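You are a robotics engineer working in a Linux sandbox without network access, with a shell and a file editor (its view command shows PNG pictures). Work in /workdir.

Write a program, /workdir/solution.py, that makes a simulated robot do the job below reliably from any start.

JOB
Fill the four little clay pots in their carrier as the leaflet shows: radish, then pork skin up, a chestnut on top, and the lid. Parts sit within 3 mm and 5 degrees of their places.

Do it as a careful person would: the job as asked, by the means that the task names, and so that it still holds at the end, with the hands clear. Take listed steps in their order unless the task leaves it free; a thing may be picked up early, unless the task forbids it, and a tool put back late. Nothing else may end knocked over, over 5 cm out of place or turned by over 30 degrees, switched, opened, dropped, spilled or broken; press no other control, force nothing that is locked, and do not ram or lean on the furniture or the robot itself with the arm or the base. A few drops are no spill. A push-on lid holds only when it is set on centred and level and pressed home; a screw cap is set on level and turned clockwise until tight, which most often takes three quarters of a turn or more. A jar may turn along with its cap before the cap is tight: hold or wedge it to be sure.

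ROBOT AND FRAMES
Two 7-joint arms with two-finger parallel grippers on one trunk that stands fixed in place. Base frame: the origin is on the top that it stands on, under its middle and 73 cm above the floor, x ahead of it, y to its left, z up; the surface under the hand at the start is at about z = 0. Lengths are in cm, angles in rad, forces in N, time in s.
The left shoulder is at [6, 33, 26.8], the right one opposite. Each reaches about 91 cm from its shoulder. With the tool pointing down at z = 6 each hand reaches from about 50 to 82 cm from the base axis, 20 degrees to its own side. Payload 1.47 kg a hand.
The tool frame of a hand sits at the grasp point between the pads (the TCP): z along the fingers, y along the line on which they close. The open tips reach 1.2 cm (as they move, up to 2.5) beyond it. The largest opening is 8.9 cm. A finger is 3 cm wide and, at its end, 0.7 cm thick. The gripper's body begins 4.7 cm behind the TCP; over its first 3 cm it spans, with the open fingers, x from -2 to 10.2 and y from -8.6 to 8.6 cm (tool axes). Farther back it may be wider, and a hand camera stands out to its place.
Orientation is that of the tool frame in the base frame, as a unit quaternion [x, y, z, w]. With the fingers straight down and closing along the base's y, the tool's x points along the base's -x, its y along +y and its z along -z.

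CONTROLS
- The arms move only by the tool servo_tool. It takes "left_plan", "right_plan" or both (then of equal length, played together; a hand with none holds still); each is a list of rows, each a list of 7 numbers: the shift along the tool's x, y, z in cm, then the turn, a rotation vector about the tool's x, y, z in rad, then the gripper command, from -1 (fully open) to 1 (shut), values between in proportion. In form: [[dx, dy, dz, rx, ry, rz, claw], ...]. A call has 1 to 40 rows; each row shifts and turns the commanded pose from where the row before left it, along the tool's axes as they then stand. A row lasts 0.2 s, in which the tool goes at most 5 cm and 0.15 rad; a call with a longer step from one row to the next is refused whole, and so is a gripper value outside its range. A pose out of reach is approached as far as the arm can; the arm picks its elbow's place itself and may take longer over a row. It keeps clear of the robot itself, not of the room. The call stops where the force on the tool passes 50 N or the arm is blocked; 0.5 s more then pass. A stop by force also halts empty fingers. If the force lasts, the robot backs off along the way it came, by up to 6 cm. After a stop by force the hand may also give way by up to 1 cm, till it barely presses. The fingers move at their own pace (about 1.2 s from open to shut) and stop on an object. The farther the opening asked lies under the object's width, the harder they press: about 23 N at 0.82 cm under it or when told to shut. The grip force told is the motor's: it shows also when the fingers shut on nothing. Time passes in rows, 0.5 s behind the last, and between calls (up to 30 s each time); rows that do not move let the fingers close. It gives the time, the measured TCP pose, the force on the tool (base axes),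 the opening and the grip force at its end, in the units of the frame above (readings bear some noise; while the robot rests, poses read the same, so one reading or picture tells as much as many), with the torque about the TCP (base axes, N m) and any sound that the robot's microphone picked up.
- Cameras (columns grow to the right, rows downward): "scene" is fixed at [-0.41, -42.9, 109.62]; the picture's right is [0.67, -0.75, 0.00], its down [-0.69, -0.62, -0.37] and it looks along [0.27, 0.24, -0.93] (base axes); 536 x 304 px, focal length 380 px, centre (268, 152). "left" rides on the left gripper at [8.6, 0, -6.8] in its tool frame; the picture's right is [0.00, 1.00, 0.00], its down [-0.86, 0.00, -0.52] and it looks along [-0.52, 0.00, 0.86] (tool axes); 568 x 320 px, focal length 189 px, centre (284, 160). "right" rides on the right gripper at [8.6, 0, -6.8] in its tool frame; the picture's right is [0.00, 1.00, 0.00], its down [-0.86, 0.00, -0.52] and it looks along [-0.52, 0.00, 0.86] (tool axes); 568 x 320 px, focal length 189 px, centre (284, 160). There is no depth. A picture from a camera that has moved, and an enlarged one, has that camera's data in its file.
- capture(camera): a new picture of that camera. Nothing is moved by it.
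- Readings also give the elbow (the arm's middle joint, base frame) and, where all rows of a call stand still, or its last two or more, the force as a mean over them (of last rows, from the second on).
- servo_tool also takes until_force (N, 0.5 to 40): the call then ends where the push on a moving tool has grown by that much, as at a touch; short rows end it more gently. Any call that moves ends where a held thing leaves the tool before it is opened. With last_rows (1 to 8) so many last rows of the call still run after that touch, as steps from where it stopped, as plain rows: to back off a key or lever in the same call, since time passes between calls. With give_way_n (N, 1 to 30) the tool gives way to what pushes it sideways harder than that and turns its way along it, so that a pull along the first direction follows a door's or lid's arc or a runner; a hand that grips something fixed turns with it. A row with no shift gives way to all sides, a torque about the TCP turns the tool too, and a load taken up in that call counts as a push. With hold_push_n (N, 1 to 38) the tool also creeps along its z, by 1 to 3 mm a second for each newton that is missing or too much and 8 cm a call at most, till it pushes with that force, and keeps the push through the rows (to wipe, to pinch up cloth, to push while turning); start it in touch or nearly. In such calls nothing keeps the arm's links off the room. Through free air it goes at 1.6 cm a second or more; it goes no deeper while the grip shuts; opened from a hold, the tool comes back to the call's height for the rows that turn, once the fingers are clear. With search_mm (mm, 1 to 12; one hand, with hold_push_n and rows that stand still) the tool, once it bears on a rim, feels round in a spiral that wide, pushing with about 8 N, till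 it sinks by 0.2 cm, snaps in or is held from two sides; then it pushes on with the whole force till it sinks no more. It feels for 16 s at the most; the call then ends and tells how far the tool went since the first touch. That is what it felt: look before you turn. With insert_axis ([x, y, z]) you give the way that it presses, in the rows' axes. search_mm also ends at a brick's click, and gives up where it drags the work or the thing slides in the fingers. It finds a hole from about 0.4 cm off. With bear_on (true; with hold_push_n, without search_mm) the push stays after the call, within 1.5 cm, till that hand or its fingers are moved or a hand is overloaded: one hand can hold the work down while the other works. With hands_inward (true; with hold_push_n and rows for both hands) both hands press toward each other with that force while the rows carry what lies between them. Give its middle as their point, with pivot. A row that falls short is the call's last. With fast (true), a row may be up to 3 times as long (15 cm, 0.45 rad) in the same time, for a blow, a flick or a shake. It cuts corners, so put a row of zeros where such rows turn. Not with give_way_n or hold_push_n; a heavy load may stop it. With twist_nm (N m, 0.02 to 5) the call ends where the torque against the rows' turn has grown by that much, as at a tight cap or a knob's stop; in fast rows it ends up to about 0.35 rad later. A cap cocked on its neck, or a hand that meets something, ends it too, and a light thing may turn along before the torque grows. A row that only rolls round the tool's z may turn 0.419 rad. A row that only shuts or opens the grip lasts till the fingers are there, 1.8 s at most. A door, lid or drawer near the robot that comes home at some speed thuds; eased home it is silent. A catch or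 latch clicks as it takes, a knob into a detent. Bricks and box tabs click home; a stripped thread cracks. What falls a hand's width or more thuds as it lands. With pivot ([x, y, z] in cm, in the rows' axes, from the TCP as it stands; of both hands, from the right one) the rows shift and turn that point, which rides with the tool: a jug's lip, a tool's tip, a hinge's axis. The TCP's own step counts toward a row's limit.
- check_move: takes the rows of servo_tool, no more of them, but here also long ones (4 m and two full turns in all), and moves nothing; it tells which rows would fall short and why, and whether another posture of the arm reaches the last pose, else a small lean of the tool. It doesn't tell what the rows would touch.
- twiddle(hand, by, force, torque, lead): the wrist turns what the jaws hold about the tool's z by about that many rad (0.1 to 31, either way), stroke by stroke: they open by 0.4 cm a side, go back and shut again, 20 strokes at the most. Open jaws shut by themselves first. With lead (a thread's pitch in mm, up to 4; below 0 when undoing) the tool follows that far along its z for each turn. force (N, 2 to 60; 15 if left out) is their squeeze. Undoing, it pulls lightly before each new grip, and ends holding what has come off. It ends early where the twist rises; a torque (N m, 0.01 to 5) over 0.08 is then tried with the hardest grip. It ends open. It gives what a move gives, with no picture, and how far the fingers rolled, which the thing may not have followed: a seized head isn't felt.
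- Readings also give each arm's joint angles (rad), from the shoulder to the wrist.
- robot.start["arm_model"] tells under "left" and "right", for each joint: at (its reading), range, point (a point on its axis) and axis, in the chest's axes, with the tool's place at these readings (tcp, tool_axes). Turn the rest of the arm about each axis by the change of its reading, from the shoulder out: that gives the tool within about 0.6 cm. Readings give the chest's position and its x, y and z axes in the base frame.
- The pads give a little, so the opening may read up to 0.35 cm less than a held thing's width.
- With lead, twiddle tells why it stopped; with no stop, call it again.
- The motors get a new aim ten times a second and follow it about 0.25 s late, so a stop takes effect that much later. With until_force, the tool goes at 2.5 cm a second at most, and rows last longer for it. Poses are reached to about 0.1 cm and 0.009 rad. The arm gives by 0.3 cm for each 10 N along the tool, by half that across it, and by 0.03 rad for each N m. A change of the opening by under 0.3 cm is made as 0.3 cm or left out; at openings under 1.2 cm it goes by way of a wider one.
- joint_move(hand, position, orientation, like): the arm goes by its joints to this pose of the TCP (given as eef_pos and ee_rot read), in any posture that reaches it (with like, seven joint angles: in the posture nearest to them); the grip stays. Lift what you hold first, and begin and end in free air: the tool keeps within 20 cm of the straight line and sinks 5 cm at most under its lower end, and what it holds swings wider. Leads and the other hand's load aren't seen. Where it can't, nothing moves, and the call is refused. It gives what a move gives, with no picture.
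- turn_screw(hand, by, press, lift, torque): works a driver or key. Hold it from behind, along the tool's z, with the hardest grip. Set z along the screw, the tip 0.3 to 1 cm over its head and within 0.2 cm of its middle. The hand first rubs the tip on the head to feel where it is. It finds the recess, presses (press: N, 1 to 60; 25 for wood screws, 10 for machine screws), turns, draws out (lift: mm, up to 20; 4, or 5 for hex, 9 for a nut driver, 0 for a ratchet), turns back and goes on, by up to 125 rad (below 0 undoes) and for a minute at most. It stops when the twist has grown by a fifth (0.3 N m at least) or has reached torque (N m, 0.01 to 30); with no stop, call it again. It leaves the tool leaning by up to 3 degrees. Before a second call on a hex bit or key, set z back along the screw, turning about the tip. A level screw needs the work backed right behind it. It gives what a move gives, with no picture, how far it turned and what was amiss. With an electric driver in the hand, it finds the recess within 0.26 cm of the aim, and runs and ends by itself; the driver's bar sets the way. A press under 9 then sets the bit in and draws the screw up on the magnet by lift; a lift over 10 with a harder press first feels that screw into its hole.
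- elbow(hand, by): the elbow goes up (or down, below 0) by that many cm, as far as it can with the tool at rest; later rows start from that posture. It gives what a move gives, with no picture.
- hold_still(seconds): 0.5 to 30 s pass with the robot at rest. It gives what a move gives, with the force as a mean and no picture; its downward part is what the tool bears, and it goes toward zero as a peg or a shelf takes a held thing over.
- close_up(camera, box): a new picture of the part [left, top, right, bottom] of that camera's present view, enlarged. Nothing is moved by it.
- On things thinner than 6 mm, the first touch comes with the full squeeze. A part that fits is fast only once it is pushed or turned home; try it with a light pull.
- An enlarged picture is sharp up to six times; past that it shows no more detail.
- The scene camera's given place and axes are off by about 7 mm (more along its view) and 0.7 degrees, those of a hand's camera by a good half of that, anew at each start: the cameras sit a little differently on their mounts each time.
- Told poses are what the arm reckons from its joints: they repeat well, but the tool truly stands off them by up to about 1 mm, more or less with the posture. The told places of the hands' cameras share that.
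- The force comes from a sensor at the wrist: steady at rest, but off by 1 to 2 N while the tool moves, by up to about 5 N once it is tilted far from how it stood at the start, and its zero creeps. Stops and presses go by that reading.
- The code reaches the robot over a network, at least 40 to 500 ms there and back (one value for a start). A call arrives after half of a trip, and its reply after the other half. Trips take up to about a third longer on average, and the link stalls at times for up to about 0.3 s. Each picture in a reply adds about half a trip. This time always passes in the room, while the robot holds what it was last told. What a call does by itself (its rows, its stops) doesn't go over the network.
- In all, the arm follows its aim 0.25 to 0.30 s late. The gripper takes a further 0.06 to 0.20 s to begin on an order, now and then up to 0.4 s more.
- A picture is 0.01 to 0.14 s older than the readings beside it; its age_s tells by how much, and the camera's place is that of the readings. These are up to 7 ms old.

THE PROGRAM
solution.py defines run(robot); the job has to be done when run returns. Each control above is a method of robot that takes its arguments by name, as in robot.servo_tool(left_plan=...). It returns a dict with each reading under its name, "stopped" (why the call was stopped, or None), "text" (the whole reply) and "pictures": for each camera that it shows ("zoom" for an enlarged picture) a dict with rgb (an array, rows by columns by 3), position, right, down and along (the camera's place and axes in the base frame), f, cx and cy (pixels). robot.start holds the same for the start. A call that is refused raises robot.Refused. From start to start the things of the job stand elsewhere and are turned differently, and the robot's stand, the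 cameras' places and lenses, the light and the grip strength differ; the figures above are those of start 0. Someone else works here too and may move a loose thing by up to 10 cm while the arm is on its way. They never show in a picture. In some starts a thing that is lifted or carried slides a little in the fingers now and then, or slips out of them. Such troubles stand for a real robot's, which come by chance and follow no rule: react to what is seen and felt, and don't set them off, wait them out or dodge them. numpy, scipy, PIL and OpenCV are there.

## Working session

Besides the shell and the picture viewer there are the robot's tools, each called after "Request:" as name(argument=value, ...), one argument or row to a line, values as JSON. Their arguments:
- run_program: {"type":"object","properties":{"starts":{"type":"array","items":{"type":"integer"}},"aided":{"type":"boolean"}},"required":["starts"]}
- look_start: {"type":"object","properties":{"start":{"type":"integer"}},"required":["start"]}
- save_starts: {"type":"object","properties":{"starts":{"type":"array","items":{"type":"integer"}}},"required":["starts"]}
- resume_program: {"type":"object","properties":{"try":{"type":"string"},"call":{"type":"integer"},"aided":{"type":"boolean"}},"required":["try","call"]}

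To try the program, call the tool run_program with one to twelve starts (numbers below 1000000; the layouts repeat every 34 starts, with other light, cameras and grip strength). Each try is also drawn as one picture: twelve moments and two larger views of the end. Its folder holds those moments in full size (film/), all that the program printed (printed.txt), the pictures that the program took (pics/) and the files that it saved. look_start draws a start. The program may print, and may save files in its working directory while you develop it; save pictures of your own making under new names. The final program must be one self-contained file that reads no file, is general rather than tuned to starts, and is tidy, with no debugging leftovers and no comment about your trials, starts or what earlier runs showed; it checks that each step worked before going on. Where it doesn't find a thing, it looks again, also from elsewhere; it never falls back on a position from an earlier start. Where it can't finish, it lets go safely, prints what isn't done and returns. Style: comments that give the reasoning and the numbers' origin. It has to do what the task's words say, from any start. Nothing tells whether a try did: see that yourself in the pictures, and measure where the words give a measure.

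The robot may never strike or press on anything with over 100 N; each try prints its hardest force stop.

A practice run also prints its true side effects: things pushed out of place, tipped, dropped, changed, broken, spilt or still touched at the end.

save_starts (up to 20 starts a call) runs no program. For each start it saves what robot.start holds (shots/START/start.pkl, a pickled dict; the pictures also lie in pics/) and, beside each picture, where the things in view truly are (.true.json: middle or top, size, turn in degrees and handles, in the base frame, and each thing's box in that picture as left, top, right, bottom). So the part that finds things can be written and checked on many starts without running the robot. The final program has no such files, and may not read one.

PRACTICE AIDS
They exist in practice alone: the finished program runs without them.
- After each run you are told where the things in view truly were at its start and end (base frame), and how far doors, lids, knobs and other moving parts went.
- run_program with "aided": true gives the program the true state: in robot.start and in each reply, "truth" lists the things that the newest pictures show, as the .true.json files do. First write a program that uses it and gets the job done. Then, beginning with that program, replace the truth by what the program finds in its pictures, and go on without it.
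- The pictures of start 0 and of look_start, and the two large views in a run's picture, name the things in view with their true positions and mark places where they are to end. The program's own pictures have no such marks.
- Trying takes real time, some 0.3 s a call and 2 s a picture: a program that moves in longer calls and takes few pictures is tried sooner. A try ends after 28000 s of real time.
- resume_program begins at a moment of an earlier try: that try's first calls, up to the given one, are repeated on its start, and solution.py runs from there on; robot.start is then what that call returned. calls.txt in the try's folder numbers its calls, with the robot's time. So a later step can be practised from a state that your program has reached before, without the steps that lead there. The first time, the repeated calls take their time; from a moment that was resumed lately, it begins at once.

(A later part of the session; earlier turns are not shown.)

View /workdir/dev/img/lay.png

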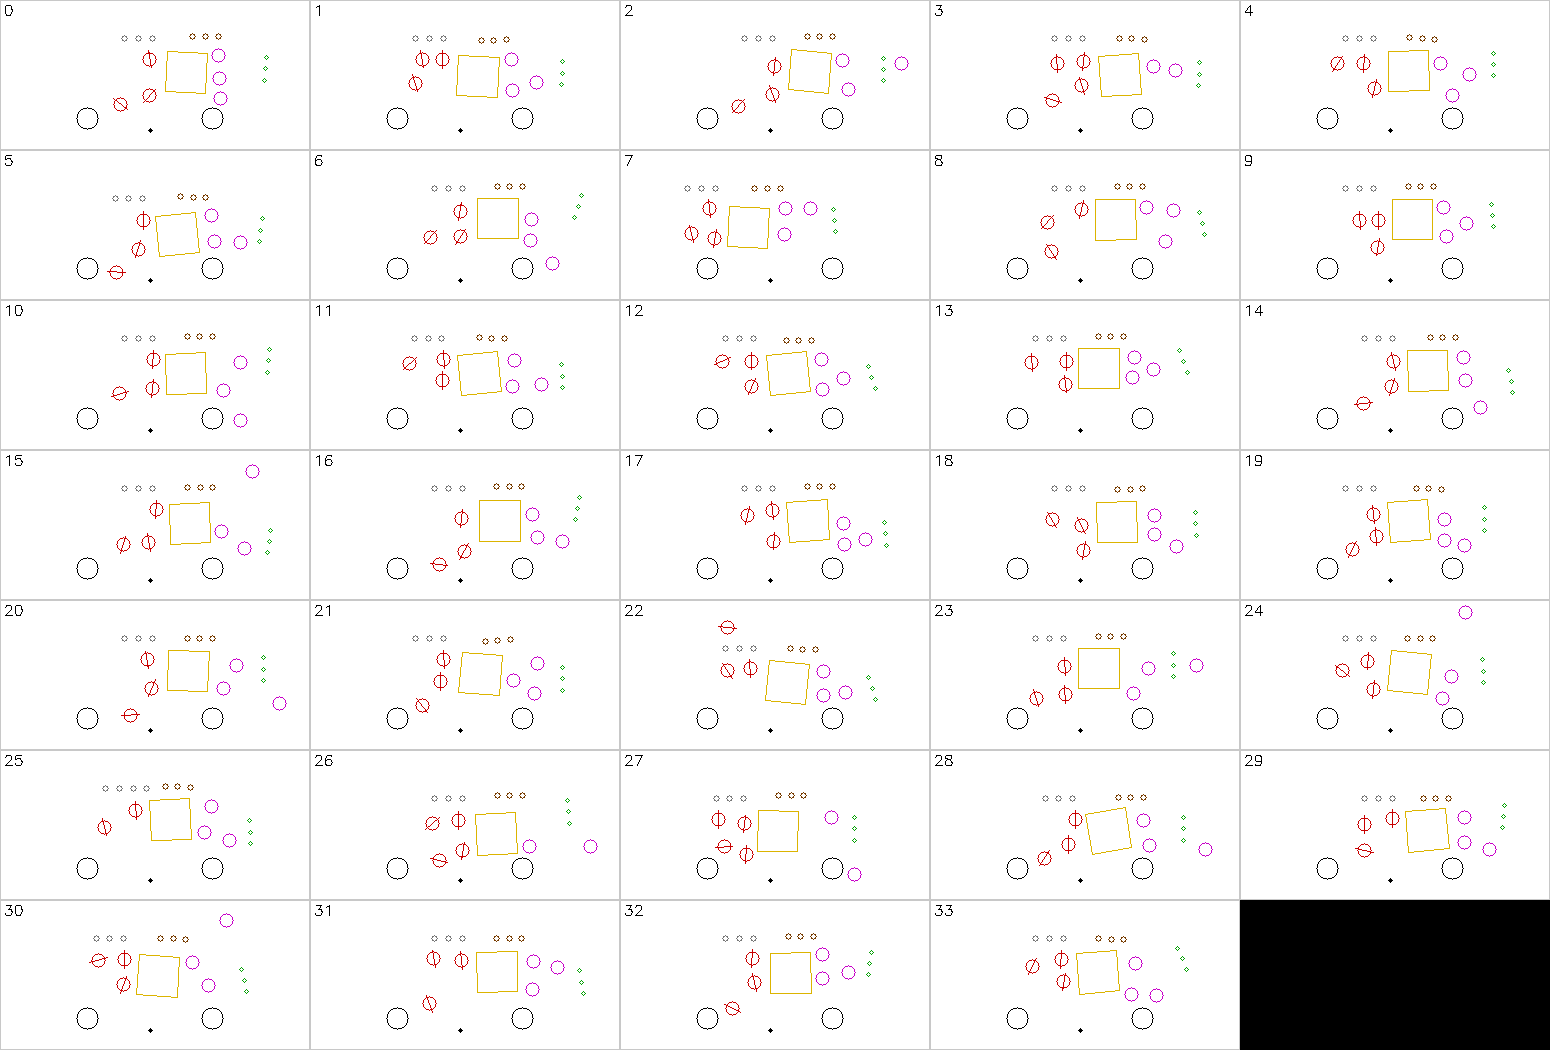

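```bash
cd /workdir; cat > dev/lib0.py <<'E'
import numpy as np, cv2, pickle
from scipy.spatial.transform import Rotation as Rot
def down(yaw=0.0, pitch=0.0):
    # pitch>0 : fingers lean toward the tool's -x (away from camera)
    return Rot.from_euler('z',yaw).as_matrix() @ np.diag([-1.,1,-1]) @ Rot.from_euler('y',-pitch).as_matrix()
class Bot:
    def __init__(s,robot):
        s.r=robot; s.last=robot.start; s.claw={'left':-1.,'right':-1.}
    def pose(s,h):
        return np.array(s.last[h+'_eef_pos'],float), Rot.from_quat(s.last[h+'_ee_rot']).as_matrix()
    def rows(s,h,p,R,step=4.5,turn=0.14):
        p0,R0=s.pose(h); p=np.array(p,float)
        rv=Rot.from_matrix(R0.T@R).as_rotvec()
        n=max(1,int(np.ceil(max(np.linalg.norm(p-p0)/step,np.linalg.norm(rv)/turn))))
        rows=[];Rc=R0
        for i in range(n):
            rows.append([*map(float,Rc.T@(p-p0)/n),*map(float,rv/n),s.claw[h]])
            Rc=Rc@Rot.from_rotvec(rv/n).as_matrix()
        return rows
    def go(s,h,p,R=None,step=4.5,**kw):
        if R is None: R=s.pose(h)[1]
        rows=s.rows(h,p,R,step)
        for i in range(0,len(rows),40):
            s.last=s.r.servo_tool(**{h+'_plan':rows[i:i+40]},**kw)
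        q,Q=s.pose(h)
        print('go',h,np.round(p,2),'err',np.round(q-p,2),np.round(Rot.from_matrix(R.T@Q).as_rotvec(),3),s.last['stopped'],'F',s.last[h+'_force'],'t',s.last['time_s'],list(s.last.get('pictures',{})))
        return s.last
    def grip(s,h,c):
        s.claw[h]=c
        s.last=s.r.servo_tool(**{h+'_plan':[[0,0,0,0,0,0,c]]})
        print('grip',h,c,s.last[h+'_width'],s.last[h+'_finger_force'])
        return s.last
E
cat dev/lib0.py > solution.py; cat >> solution.py <<'E'
def run(robot):
    b=Bot(robot)
    print([t['name'] for t in robot.start.get('truth',[])])
    b.go('right',[25,-60,30],down(0))
    r=b.go('left',[44,-5,32],down(0))
    print(r['text'])
    r=b.go('left',[48,-25,22],down(0,0.25))
    r=robot.capture(camera='left'); print(r['text']); print(r.keys())
    for box in [[140,60,430,300],[140,60,290,180],[280,60,430,180],[140,170,290,300],[280,170,430,300]]:
        r=robot.close_up(camera='left',box=box); print(r['text'],{k:(v if k!='rgb' else v.shape) for k,v in r['pictures']['zoom'].items()})
    r=robot.close_up(camera='scene',box=[270,0,450,150])
E
```

```text
(no output)
```

Request:
run_program(
  starts=[0],
  aided=true,
)

```text
start 0: the program ran to its end; ended at 7 s after 10 calls; force stops 0; side effects: none; picture: runs/004_start0/film.png
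truly, at the start (base frame, cm): bamboo carrier middle [30.2, -19.1, 1.0], turned -93.0 degrees; little clay pot middle [18.1, 0.3, 3.1], turned -44.0 degrees; radish round middle [48.0, 13.3, 1.3], turned -90.0 degrees; braised pork square middle [49.0, -22.6, 1.8], turned -86.0 degrees; glazed chestnut middle [26.3, -60.3, 1.4], turned -95.0 degrees; little clay lid middle [27.1, -36.8, 1.9], turned -88.0 degrees; little clay pot middle [13.6, 15.4, 3.1], turned 54.0 degrees; radish round middle [48.0, 6.1, 1.3], turned -90.0 degrees; braised pork square middle [49.0, -29.2, 1.8], turned -96.0 degrees; glazed chestnut middle [32.2, -60.9, 1.4], turned -45.0 degrees; little clay lid middle [16.8, -37.2, 1.9], turned -93.0 degrees; little clay pot middle [37.3, 0.1, 3.1], turned 10.0 degrees; radish round middle [48.0, -1.1, 1.3], turned -90.0 degrees; braised pork square middle [49.0, -35.8, 1.8], turned -88.0 degrees; glazed chestnut middle [38.2, -61.3, 1.4], turned 5.0 degrees; little clay lid middle [39.1, -36.1, 1.9], turned -89.0 degrees
truly, at the end (base frame, cm): bamboo carrier middle [30.2, -19.1, 1.0], turned -93.0 degrees; little clay pot middle [18.1, 0.3, 3.1], turned -44.0 degrees; radish round middle [48.0, 13.3, 1.3], turned -90.0 degrees; braised pork square middle [49.0, -22.6, 1.8], turned -86.0 degrees; glazed chestnut middle [26.3, -60.3, 1.4], turned -95.0 degrees; little clay lid middle [27.1, -36.8, 1.9], turned -88.0 degrees; little clay pot middle [13.6, 15.4, 3.1], turned 54.0 degrees; radish round middle [48.0, 6.1, 1.3], turned -90.0 degrees; braised pork square middle [49.0, -29.2, 1.8], turned -96.0 degrees; glazed chestnut middle [32.2, -60.9, 1.4], turned -45.0 degrees; little clay lid middle [16.8, -37.2, 1.9], turned -93.0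 degrees; little clay pot middle [37.3, 0.1, 3.1], turned 10.0 degrees; radish round middle [48.0, -1.1, 1.3], turned -90.0 degrees; braised pork square middle [49.0, -35.8, 1.8], turned -88.0 degrees; glazed chestnut middle [38.2, -61.3, 1.4], turned 5.0 degrees; little clay lid middle [39.1, -36.1, 1.9], turned -89.0 degrees
44 -5 32] err [0.03 0.   0.02] [0.002 0.    0.   ] None F [0.4, 0.5, 0.2] t 3.8 []
time_s: 3.8
left_eef_pos: [44.03, -5.0, 32.02]
left_ee_rot: [0.0, 1.0, -0.001, 0.0]
left_force: [0.4, 0.5, 0.2]
left_moment: [-0.08, 0.04, 0.0]
left_width: 8.9
left_finger_force: 0.0
left_joint angles: [0.724, 0.206, 0.07, 1.524, -0.014, 1.414, -2.347]
left_elbow: [14.1, 25.39, 54.39]
right_eef_pos: [24.9, -60.07, 30.01]
right_ee_rot: [0.0, 1.0, 0.0, 0.0]
right_force: [-0.1, -0.1, 0.0]
right_moment: [0.02, -0.01, -0.01]
right_width: 8.9
right_finger_force: 0.1
right_joint angles: [-1.271, -0.529, 0.244, 2.309, 0.126, 1.349, 2.056]
right_elbow: [4.22, -22.71, 54.69]
left joints allow a turn about the tool's z of: [0.698, -5.411]
chest position: [-0.02, 0.01, 26.79]
chest axes: [[1.0, 0.0, 0.0], [0.0, 1.0, 0.0], [0.0, 0.0, 1.0]]
go left [ 48 -25  22] err [-0.03  0.04  0.1 ] [-0.004 -0.001 -0.001] None F [0.0, 0.0, -0.2] t 6.4 []
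taken
dict_keys(['stopped', 'text', 'taken', 'truth', 'pictures'])
1.33 times; it has an f, cx and cy of its own {'position': array([ 37.8 , -25.  ,  26.48]), 'right': array([-0.0034,  1.    ,  0.0031]), 'down': array([7.002e-01, 1.000e-04, 7.139e-01]), 'along': array([ 0.7139,  0.0047, -0.7002]), 'f': 251.5, 'cx': 282.7, 'cy': 133.3, 'age_s': 0.056, 'rgb': (320, 568, 3)}
2.67 times; it has an f, cx and cy of its own {'position': array([ 37.8 , -25.  ,  26.47]), 'right': array([-0.0035,  1.    ,  0.0032]), 'down': array([7.002e-01, 1.000e-04, 7.139e-01]), 'along': array([ 0.7139,  0.0048, -0.7002]), 'f': 503.0, 'cx': 468.0, 'cy': 266.7, 'age_s': 0.043, 'rgb': (320, 568, 3)}
2.67 times; it has an f, cx and cy of its own {'position': array([ 37.8 , -25.  ,  26.47]), 'right': array([-0.0035,  1.    ,  0.0033]), 'down': array([0.7003, 0.    , 0.7139]), 'along': array([ 0.7139,  0.0048, -0.7002]), 'f': 503.0, 'cx': 94.7, 'cy': 266.7, 'age_s': 0.053, 'rgb': (320, 568, 3)}
2.46 times; it has an f, cx and cy of its own {'position': array([ 37.8 , -25.  ,  26.47]), 'right': array([-0.0035,  1.    ,  0.0033]), 'down': array([0.7003, 0.    , 0.7139]), 'along': array([ 0.7139,  0.0048, -0.7003]), 'f': 464.3, 'cx': 453.8, 'cy': -24.6, 'age_s': 0.04, 'rgb': (320, 568, 3)}
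2.46 times; it has an f, cx and cy of its own {'position': array([ 37.8 , -25.  ,  26.47]), 'right': array([-0.0035,  1.    ,  0.0033]), 'down': array([0.7003, 0.    , 0.7139]), 'along': array([ 0.7139,  0.0049, -0.7003]), 'f': 464.3, 'cx': 109.2, 'cy': -24.6, 'age_s': 0.051, 'rgb': (320, 568, 3)}
```

```bash
cd /workdir; ls runs/004_start0 runs/004_start0/pics; cat runs/004_start0/calls.txt; python3 -c "
import cv2,glob,numpy as np
fs=sorted(glob.glob('runs/004_start0/pics/*zoom*.png'));print(fs)
ims=[cv2.resize(cv2.imread(f),(852,480),interpolation=cv2.INTER_CUBIC) for f in fs]
ims=[i[::-1,::-1] for i in ims[:5]]+[ims[5]]
cv2.imwrite('dev/img/t.png',np.vstack([np.hstack([ims[0],ims[5]]),np.hstack([ims[4],ims[3]]),np.hstack([ims[2],ims[1]])]))
"
```

```text
runs/004_start0:
calls.txt
film
film.png
pics
printed.txt
solution.py

runs/004_start0/pics:
000_left.json
000_left.png
000_right.json
000_right.png
000_scene.json
000_scene.png
005_left.json
005_left.png
006_zoom.json
006_zoom.png
007_zoom.json
007_zoom.png
008_zoom.json
008_zoom.png
009_zoom.json
009_zoom.png
010_zoom.json
010_zoom.png
011_zoom.json
011_zoom.png
1 2.6 s servo_tool
2 3.8 s servo_tool
3 6.4 s servo_tool
4 6.5 s capture
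5 6.6 s close_up
6 6.7 s close_up
7 6.8 s close_up
8 6.9 s close_up
9 7.0 s close_up
10 7.2 s close_up
['runs/004_start0/pics/006_zoom.png', 'runs/004_start0/pics/007_zoom.png', 'runs/004_start0/pics/008_zoom.png', 'runs/004_start0/pics/009_zoom.png', 'runs/004_start0/pics/010_zoom.png', 'runs/004_start0/pics/011_zoom.png']
```

View /workdir/dev/img/t.png

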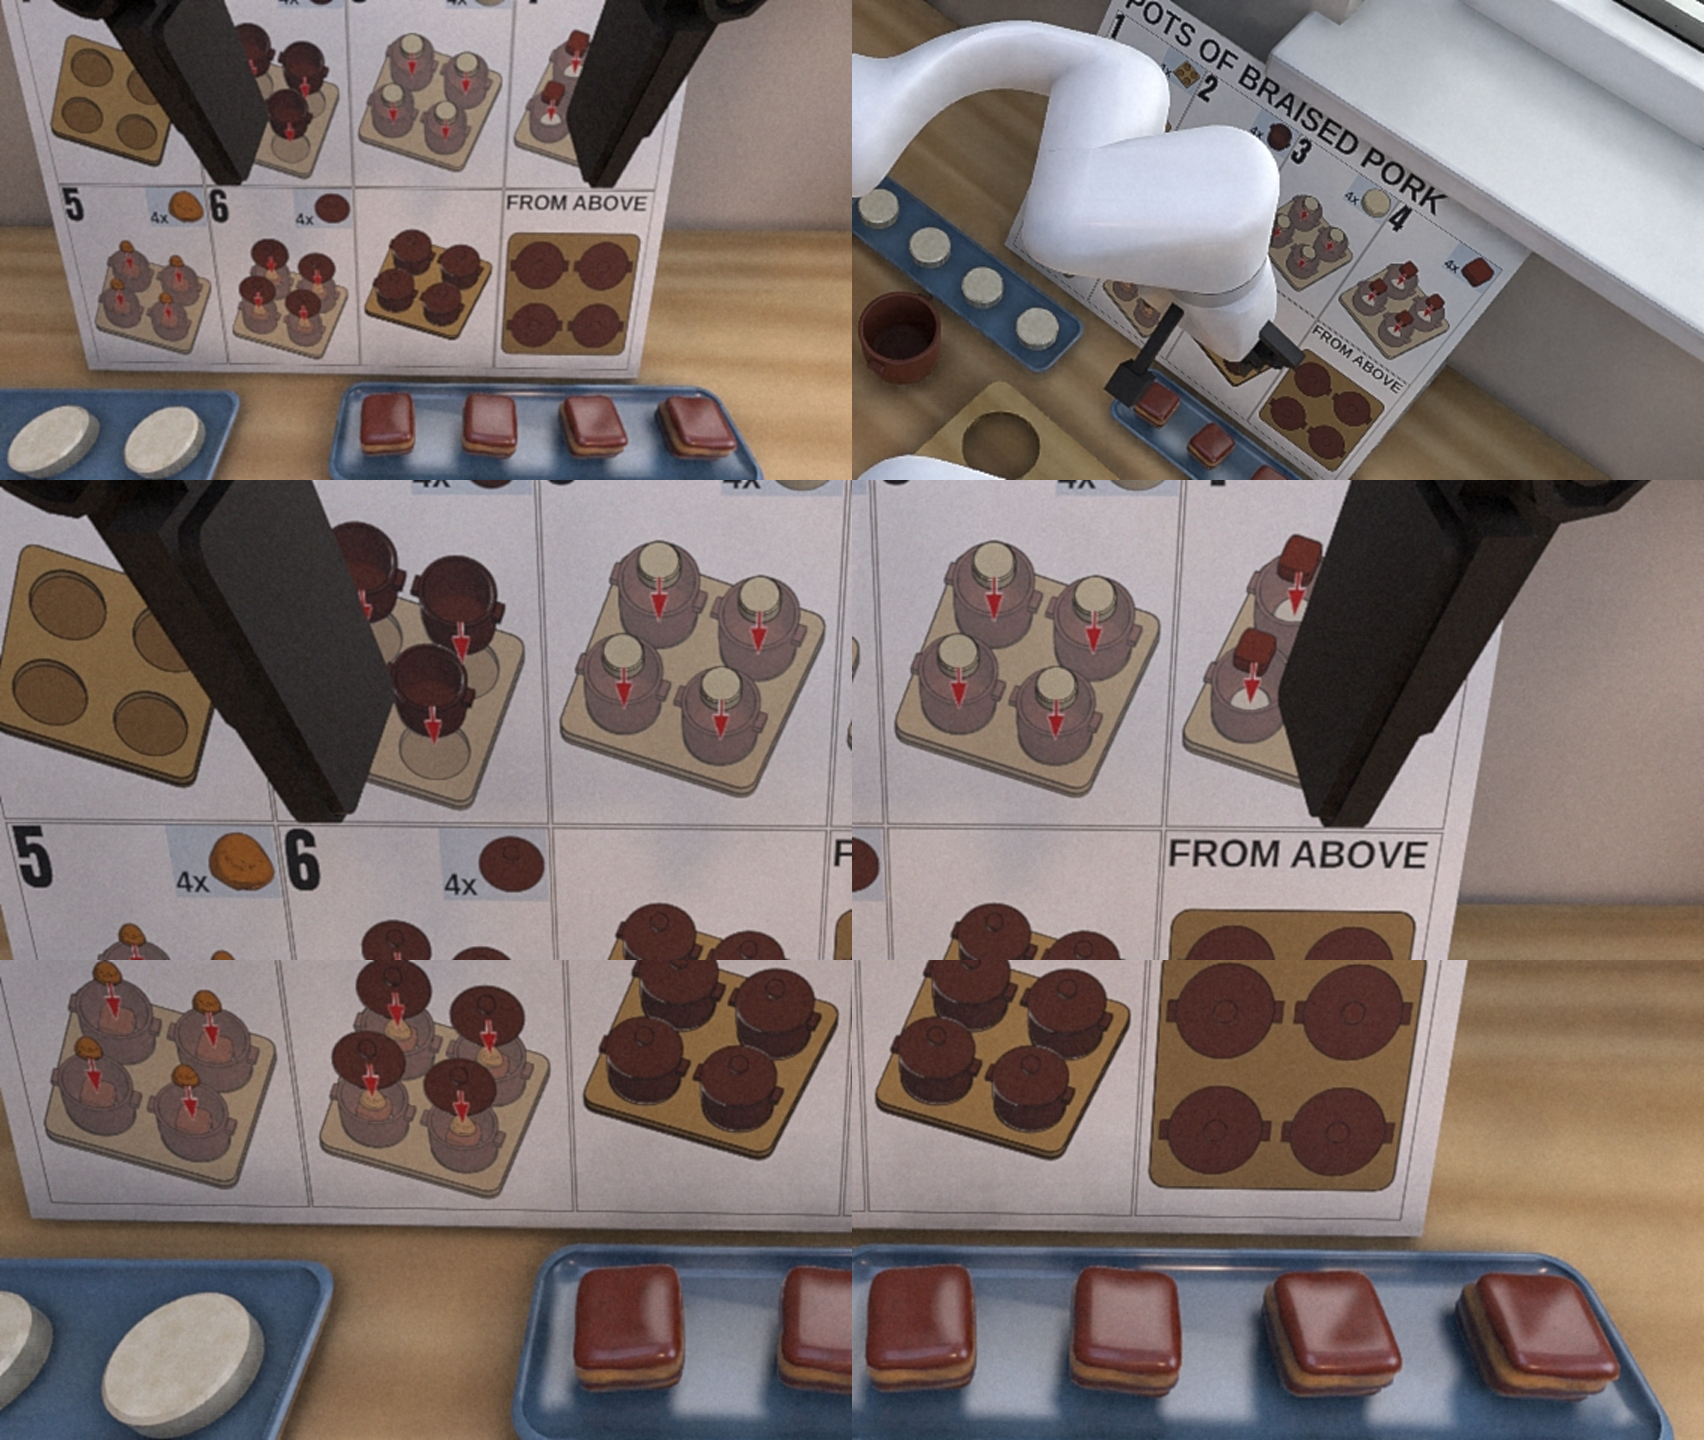

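```bash
cd /workdir; cat dev/lib0.py > solution.py; cat >> solution.py <<'E'
def zoom_at(b,cam,P,half):
    p,R=b.pose(cam)
    c=p+R@np.array([8.6,0,-6.8]); v=R.T@(np.array(P)-c)
    a=v@np.array([-0.517,0,0.856]); u=284+188.6*v[1]/a; w=160+188.6*(v@np.array([-0.856,0,-0.517]))/a
    h=188.6*half/a
    return b.r.close_up(camera=cam,box=[int(u-h*1.775),int(w-h),int(u+h*1.775),int(w+h)])
def run(robot):
    b=Bot(robot)
    b.go('right',[25,-60,30],down(0))
    b.go('left',[42,-5,32],down(0))
    b.go('left',[42,-33,28],down(0,0.45))
    robot.capture(camera='left')
    for box in [[230,170,330,230],[230,150,330,210]]:
        robot.close_up(camera='left',box=box)
    b.go('left',[42,-8,22],down(0,0.45))
    robot.capture(camera='left')
    for box in [[230,140,330,200],[230,110,330,170]]:
        robot.close_up(camera='left',box=box)
    b.go('left',[37,0,20],down(0))
    zoom_at(b,'left',[37.3,0.1,4],6)
    b.go('left',[28,0,13],down(0))
    zoom_at(b,'left',[37.3,0.1,3],6)
    b.go('left',[35,15,30],down(0))
    b.go('right',[30,-36,20],down(0))
    zoom_at(b,'right',[27.1,-36.8,1],5)
    zoom_at(b,'right',[39.1,-36.1,1],5)
    zoom_at(b,'right',[30,-19,1],14)
    b.go('right',[30,-61,12],down(0))
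    zoom_at(b,'right',[26.3,-60.3,1],2.5)
    zoom_at(b,'right',[32.2,-60.9,1],2.5)
    zoom_at(b,'right',[38.2,-61.3,1],2.5)
    zoom_at(b,'right',[44,-61.3,1],2.5)
    robot.capture(camera='right')
E
```

```text
(no output)
```

Request:
run_program(
  starts=[0],
  aided=true,
)

```text
start 0: the program crashed; ended at 16 s after 19 calls; force stops 0; side effects: none; picture: runs/005_start0/film.png
truly, at the start (base frame, cm): bamboo carrier middle [30.2, -19.1, 1.0], turned -93.0 degrees; little clay pot middle [18.1, 0.3, 3.1], turned -44.0 degrees; radish round middle [48.0, 13.3, 1.3], turned -90.0 degrees; braised pork square middle [49.0, -22.6, 1.8], turned -86.0 degrees; glazed chestnut middle [26.3, -60.3, 1.4], turned -95.0 degrees; little clay lid middle [27.1, -36.8, 1.9], turned -88.0 degrees; little clay pot middle [13.6, 15.4, 3.1], turned 54.0 degrees; radish round middle [48.0, 6.1, 1.3], turned -90.0 degrees; braised pork square middle [49.0, -29.2, 1.8], turned -96.0 degrees; glazed chestnut middle [32.2, -60.9, 1.4], turned -45.0 degrees; little clay lid middle [16.8, -37.2, 1.9], turned -93.0 degrees; little clay pot middle [37.3, 0.1, 3.1], turned 10.0 degrees; radish round middle [48.0, -1.1, 1.3], turned -90.0 degrees; braised pork square middle [49.0, -35.8, 1.8], turned -88.0 degrees; glazed chestnut middle [38.2, -61.3, 1.4], turned 5.0 degrees; little clay lid middle [39.1, -36.1, 1.9], turned -89.0 degrees
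truly, at the end (base frame, cm): bamboo carrier middle [30.2, -19.1, 1.0], turned -93.0 degrees; radish round middle [48.0, 13.3, 1.3], turned -90.0 degrees; braised pork square middle [49.0, -22.6, 1.8], turned -86.0 degrees; glazed chestnut middle [26.3, -60.3, 1.4], turned -95.0 degrees; little clay lid middle [27.1, -36.8, 1.9], turned -88.0 degrees; little clay pot middle [13.6, 15.4, 3.1], turned 54.0 degrees; radish round middle [48.0, 6.1, 1.3], turned -90.0 degrees; braised pork square middle [49.0, -29.2, 1.8], turned -96.0 degrees; glazed chestnut middle [32.2, -60.9, 1.4], turned -45.0 degrees; little clay lid middle [16.8, -37.2, 1.9], turned -93.0 degrees; little clay pot middle [37.3, 0.1, 3.1], turned 10.0 degrees; radish round middle [48.0, -1.1, 1.3], turned -90.0 degrees; braised pork square middle [49.0, -35.8, 1.8], turned -88.0 degrees; glazed chestnut middle [38.2, -61.3, 1.4], turned 5.0 degrees; little clay lid middle [39.1, -36.1, 1.9], turned -89.0 degrees; little clay pot middle [34.0, 15.7, 3.1], turned -133.0 degrees
go right [ 25 -60  30] err [-0.11 -0.07  0.02] [0. 0. 0.] None F [-0.1, -0.4, 0.1] t 2.6 []
go left [42 -5 32] err [-0.06 -0.03 -0.04] [0.    0.002 0.002] None F [0.6, 0.4, -0.1] t 3.5 []
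go left [ 42 -33  28] err [0.17 3.14 0.48] [ 0.001  0.043 -0.004] None F [0.6, 0.4, 0.4] t 5.7 []
go left [42 -8 22] err [-0.08 -0.08 -0.08] [0.003 0.004 0.003] None F [0.1, 0.5, 0.0] t 8.1 []
go left [37  0 20] err [-0.02  0.05  0.  ] [ 0.002 -0.006 -0.004] None F [0.3, 0.7, 0.1] t 10.0 []
go left [28  0 13] err [-0.01 -0.01  0.06] [-0.004  0.002  0.002] None F [0.1, 0.1, -0.2] t 11.4 []
go left [35 15 30] err [ 0.03  0.04 -0.05] [0.002 0.004 0.002] None F [-0.4, 0.3, 0.4] t 13.3 []
go right [ 30 -36  20] err [ 0.01 -0.04  0.  ] [0.002 0.002 0.   ] None F [0.2, -0.3, 0.0] t 15.3 []
Traceback (most recent call last):
  File "solution.py", line 59, in run
    zoom_at(b,'right',[30,-19,1],14)
    ~~~~~~~^^^^^^^^^^^^^^^^^^^^^^^^^
  File "solution.py", line 38, in zoom_at
    return b.r.close_up(camera=cam,box=[int(u-h*1.775),int(w-h),int(u+h*1.775),int(w+h)])
           ~~~~~~~~~~~~^^^^^^^^^^^^^^^^^^^^^^^^^^^^^^^^^^^^^^^^^^^^^^^^^^^^^^^^^^^^^^^^^^
Refused: 582 is not a number from 0 to 568
```

```bash
cd /workdir; python3 - <<'E'
s=open('solution.py').read()
s=s.replace("box=[int(u-h*1.775),int(w-h),int(u+h*1.775),int(w+h)]","box=[max(0,int(u-h*1.775)),max(0,int(w-h)),min(568,int(u+h*1.775)),min(320,int(w+h))]")
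open('solution.py','w').write(s)
E
cat > dev/mont.py <<'E'
import sys,cv2,numpy as np,glob
# usage: mont.py cols scale flip files...
cols=int(sys.argv[1]);sc=float(sys.argv[2]);flip=int(sys.argv[3]);fs=sys.argv[4:]
ims=[]
for f in fs:
    im=cv2.imread(f)
    if flip: im=im[::-1,::-1]
    im=cv2.resize(im,(int(568*sc),int(320*sc)),interpolation=cv2.INTER_CUBIC if sc>1 else cv2.INTER_AREA)
    cv2.putText(im,f.split('/')[-1][:-4],(3,14),0,0.45,(0,255,255),1);ims.append(im)
while len(ims)%cols: ims.append(ims[0]*0)
cv2.imwrite('dev/img/t.png',np.vstack([np.hstack(ims[i:i+cols]) for i in range(0,len(ims),cols)]))
E
python3 dev/mont.py 3 1 1 $(ls runs/005_start0/pics/*.png | tail -n +4)
```

```text
(no output)
```

View /workdir/dev/img/t.png

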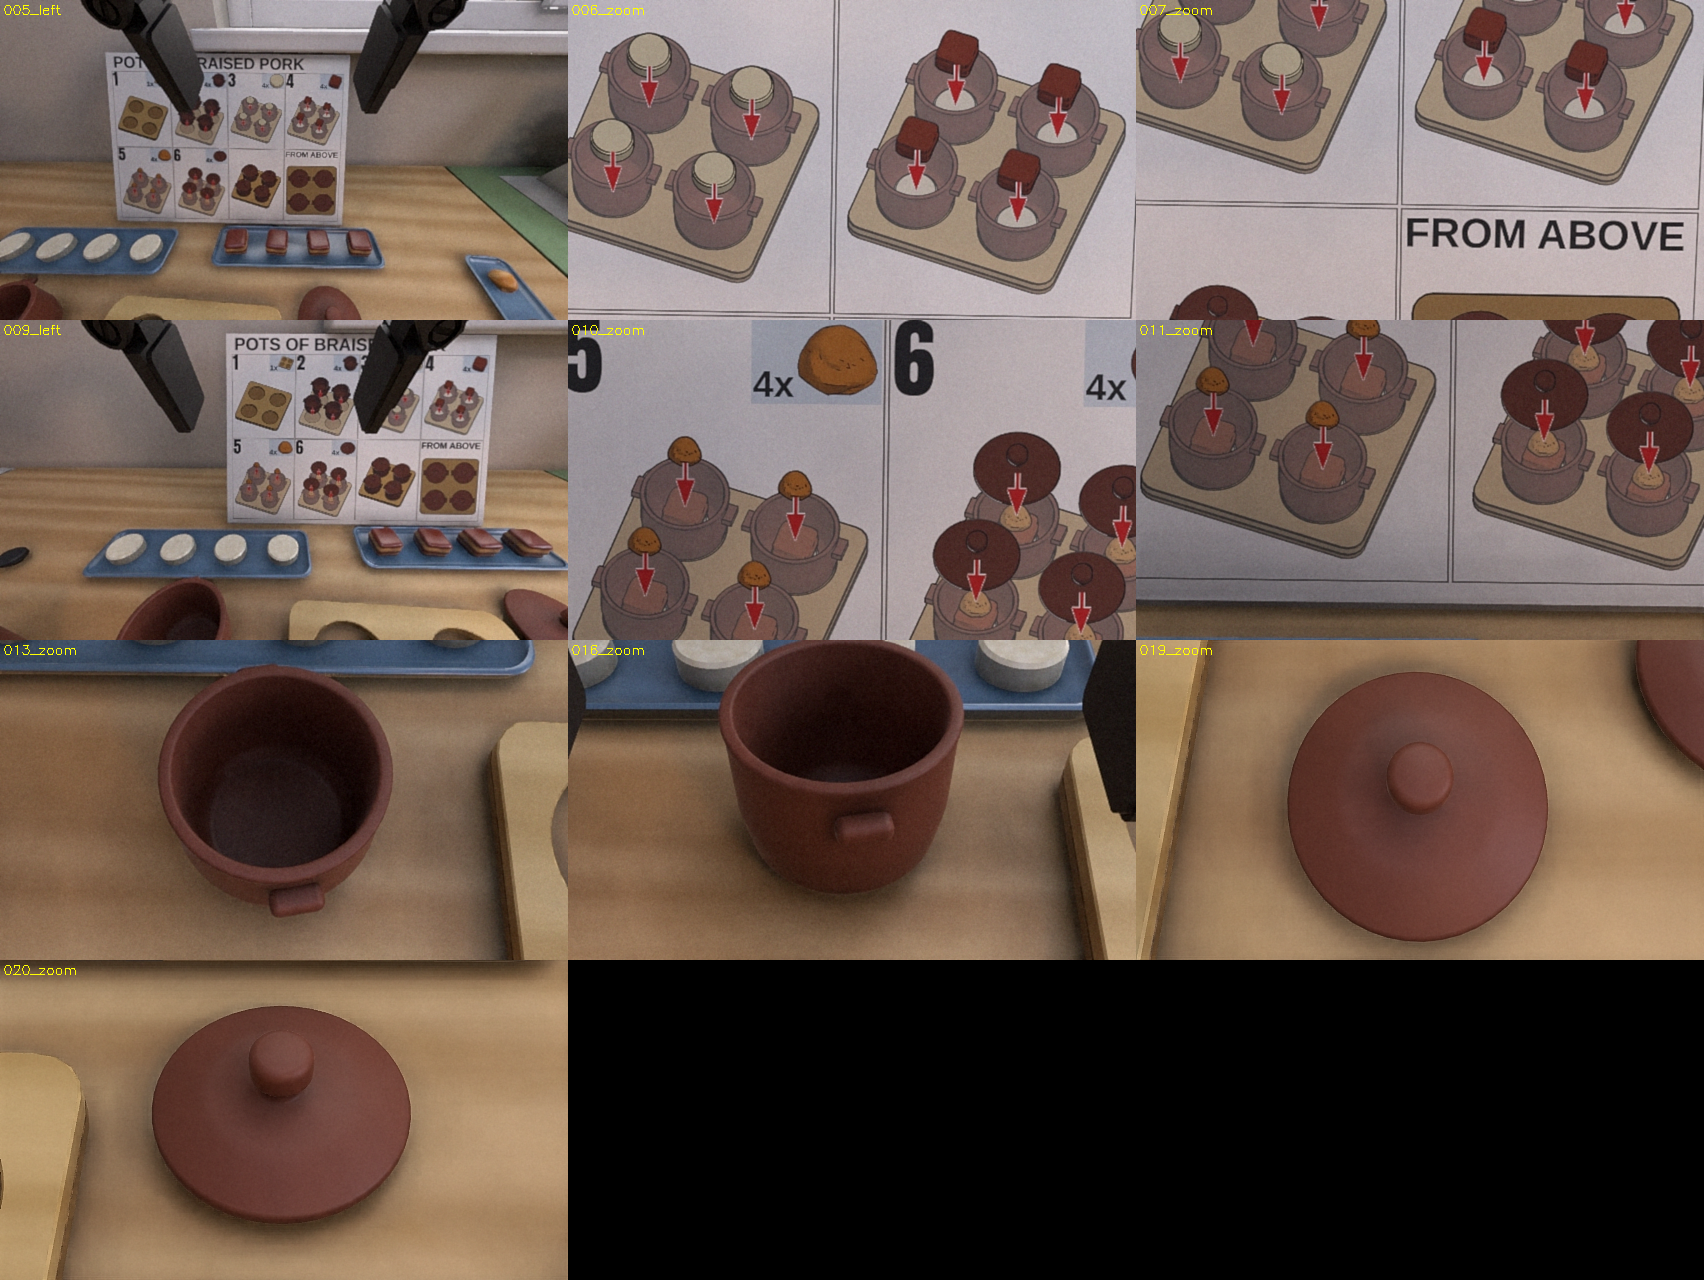

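Request:
run_program(
  starts=[0],
  aided=true,
)

```text
start 0: the program ran to its end; ended at 19 s after 25 calls; force stops 0; side effects: none; picture: runs/006_start0/film.png
truly, at the start (base frame, cm): bamboo carrier middle [30.2, -19.1, 1.0], turned -93.0 degrees; little clay pot middle [18.1, 0.3, 3.1], turned -44.0 degrees; radish round middle [48.0, 13.3, 1.3], turned -90.0 degrees; braised pork square middle [49.0, -22.6, 1.8], turned -86.0 degrees; glazed chestnut middle [26.3, -60.3, 1.4], turned -95.0 degrees; little clay lid middle [27.1, -36.8, 1.9], turned -88.0 degrees; little clay pot middle [13.6, 15.4, 3.1], turned 54.0 degrees; radish round middle [48.0, 6.1, 1.3], turned -90.0 degrees; braised pork square middle [49.0, -29.2, 1.8], turned -96.0 degrees; glazed chestnut middle [32.2, -60.9, 1.4], turned -45.0 degrees; little clay lid middle [16.8, -37.2, 1.9], turned -93.0 degrees; little clay pot middle [37.3, 0.1, 3.1], turned 10.0 degrees; radish round middle [48.0, -1.1, 1.3], turned -90.0 degrees; braised pork square middle [49.0, -35.8, 1.8], turned -88.0 degrees; glazed chestnut middle [38.2, -61.3, 1.4], turned 5.0 degrees; little clay lid middle [39.1, -36.1, 1.9], turned -89.0 degrees
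truly, at the end (base frame, cm): bamboo carrier middle [30.2, -19.1, 1.0], turned -93.0 degrees; little clay pot middle [18.1, 0.3, 3.1], turned -44.0 degrees; radish round middle [48.0, 13.3, 1.3], turned -90.0 degrees; braised pork square middle [49.0, -22.6, 1.8], turned -86.0 degrees; glazed chestnut middle [26.3, -60.3, 1.4], turned -95.0 degrees; little clay lid middle [27.1, -36.8, 1.9], turned -88.0 degrees; little clay pot middle [13.6, 15.4, 3.1], turned 54.0 degrees; radish round middle [48.0, 6.1, 1.3], turned -90.0 degrees; braised pork square middle [49.0, -29.2, 1.8], turned -96.0 degrees; glazed chestnut middle [32.2, -60.9, 1.4], turned -45.0 degrees; little clay lid middle [16.8, -37.2, 1.9], turned -93.0 degrees; little clay pot middle [37.3, 0.1, 3.1], turned 10.0 degrees; radish round middle [48.0, -1.1, 1.3], turned -90.0 degrees; braised pork square middle [49.0, -35.8, 1.8], turned -88.0 degrees; glazed chestnut middle [38.2, -61.3, 1.4], turned 5.0 degrees; little clay lid middle [39.1, -36.1, 1.9], turned -89.0 degrees
go right [ 25 -60  30] err [-0.11 -0.07  0.02] [0. 0. 0.] None F [-0.1, -0.4, 0.1] t 2.6 []
go left [42 -5 32] err [-0.04  0.04 -0.04] [0.    0.002 0.002] None F [0.5, 0.4, -0.1] t 3.5 []
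go left [ 42 -33  28] err [-0.07  3.09  0.36] [0.001 0.047 0.004] None F [0.3, 0.2, 0.5] t 5.7 []
go left [42 -8 22] err [-0.06  0.   -0.09] [ 0.     0.002 -0.008] None F [-0.2, 0.7, -0.1] t 8.2 []
go left [37  0 20] err [0.   0.   0.02] [-0.002 -0.004  0.   ] None F [0.2, 0.7, 0.1] t 10.0 []
go left [28  0 13] err [-0.05  0.03  0.03] [0.004 0.    0.   ] None F [0.1, 0.1, -0.2] t 11.4 []
go left [35 15 30] err [ 0.12 -0.02  0.02] [0.004 0.002 0.002] None F [-0.3, 0.4, 0.4] t 13.3 []
go right [ 30 -36  20] err [0.1 0.  0. ] [0. 0. 0.] None F [0.0, -0.1, 0.0] t 15.9 []
go right [ 30 -61  12] err [-0.01  0.01  0.04] [-0.002  0.     0.   ] None F [0.1, 0.0, -0.1] t 18.3 []
```

```bash
cd /workdir; python3 dev/mont.py 3 1 1 $(ls runs/006_start0/pics/*.png | tail -n 6)
```

```text
(no output)
```

View /workdir/dev/img/t.png

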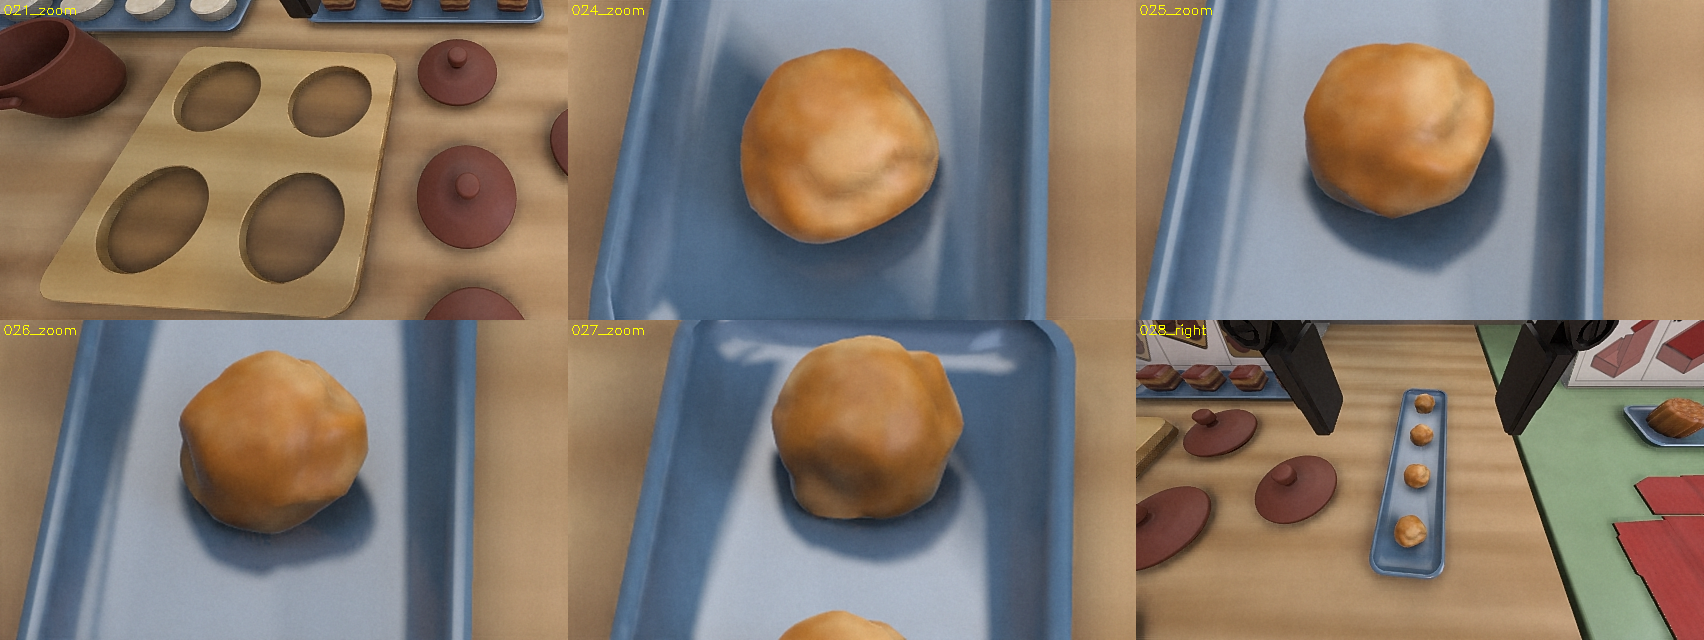

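View /workdir/runs/006_start0/film.png

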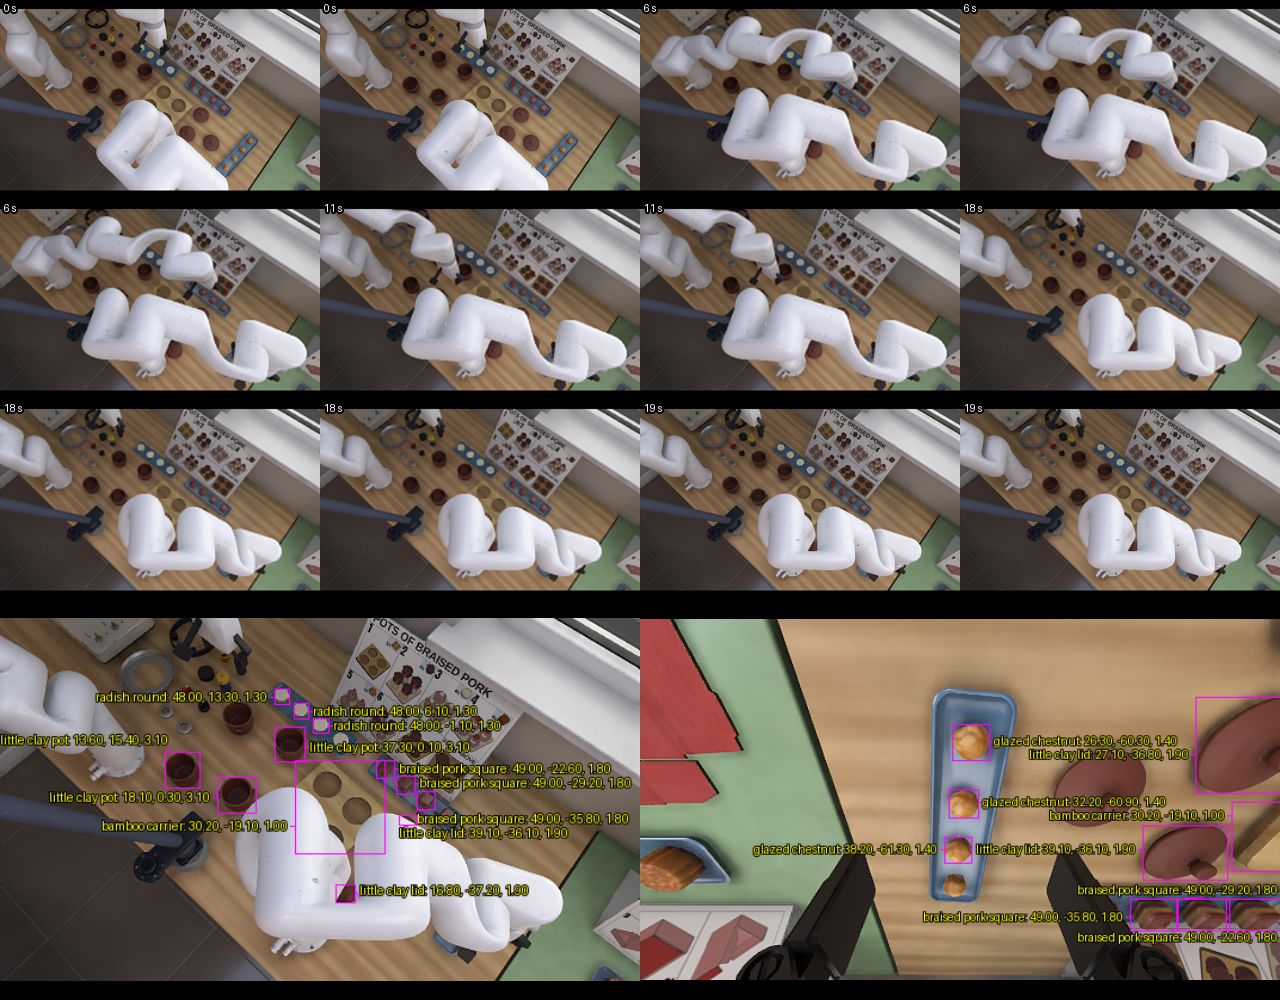

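```bash
cd /workdir; python3 - <<'E'
import pickle,numpy as np,cv2
ims=[]
for s in range(34):
    st=pickle.load(open(f'shots/{s}/start.pkl','rb'))
    im=st['pictures']['left']['rgb'][::-1,::-1,::-1].copy()
    im=cv2.resize(im,(398,224),interpolation=cv2.INTER_AREA)
    cv2.putText(im,str(s),(5,20),0,0.7,(0,255,255),2)
    ims.append(im)
ims.append(ims[0]*0)
cv2.imwrite('dev/img/t.png',np.vstack([np.hstack(ims[i*5:i*5+5]) for i in range(7)]))
E
```

```text
(no output)
```

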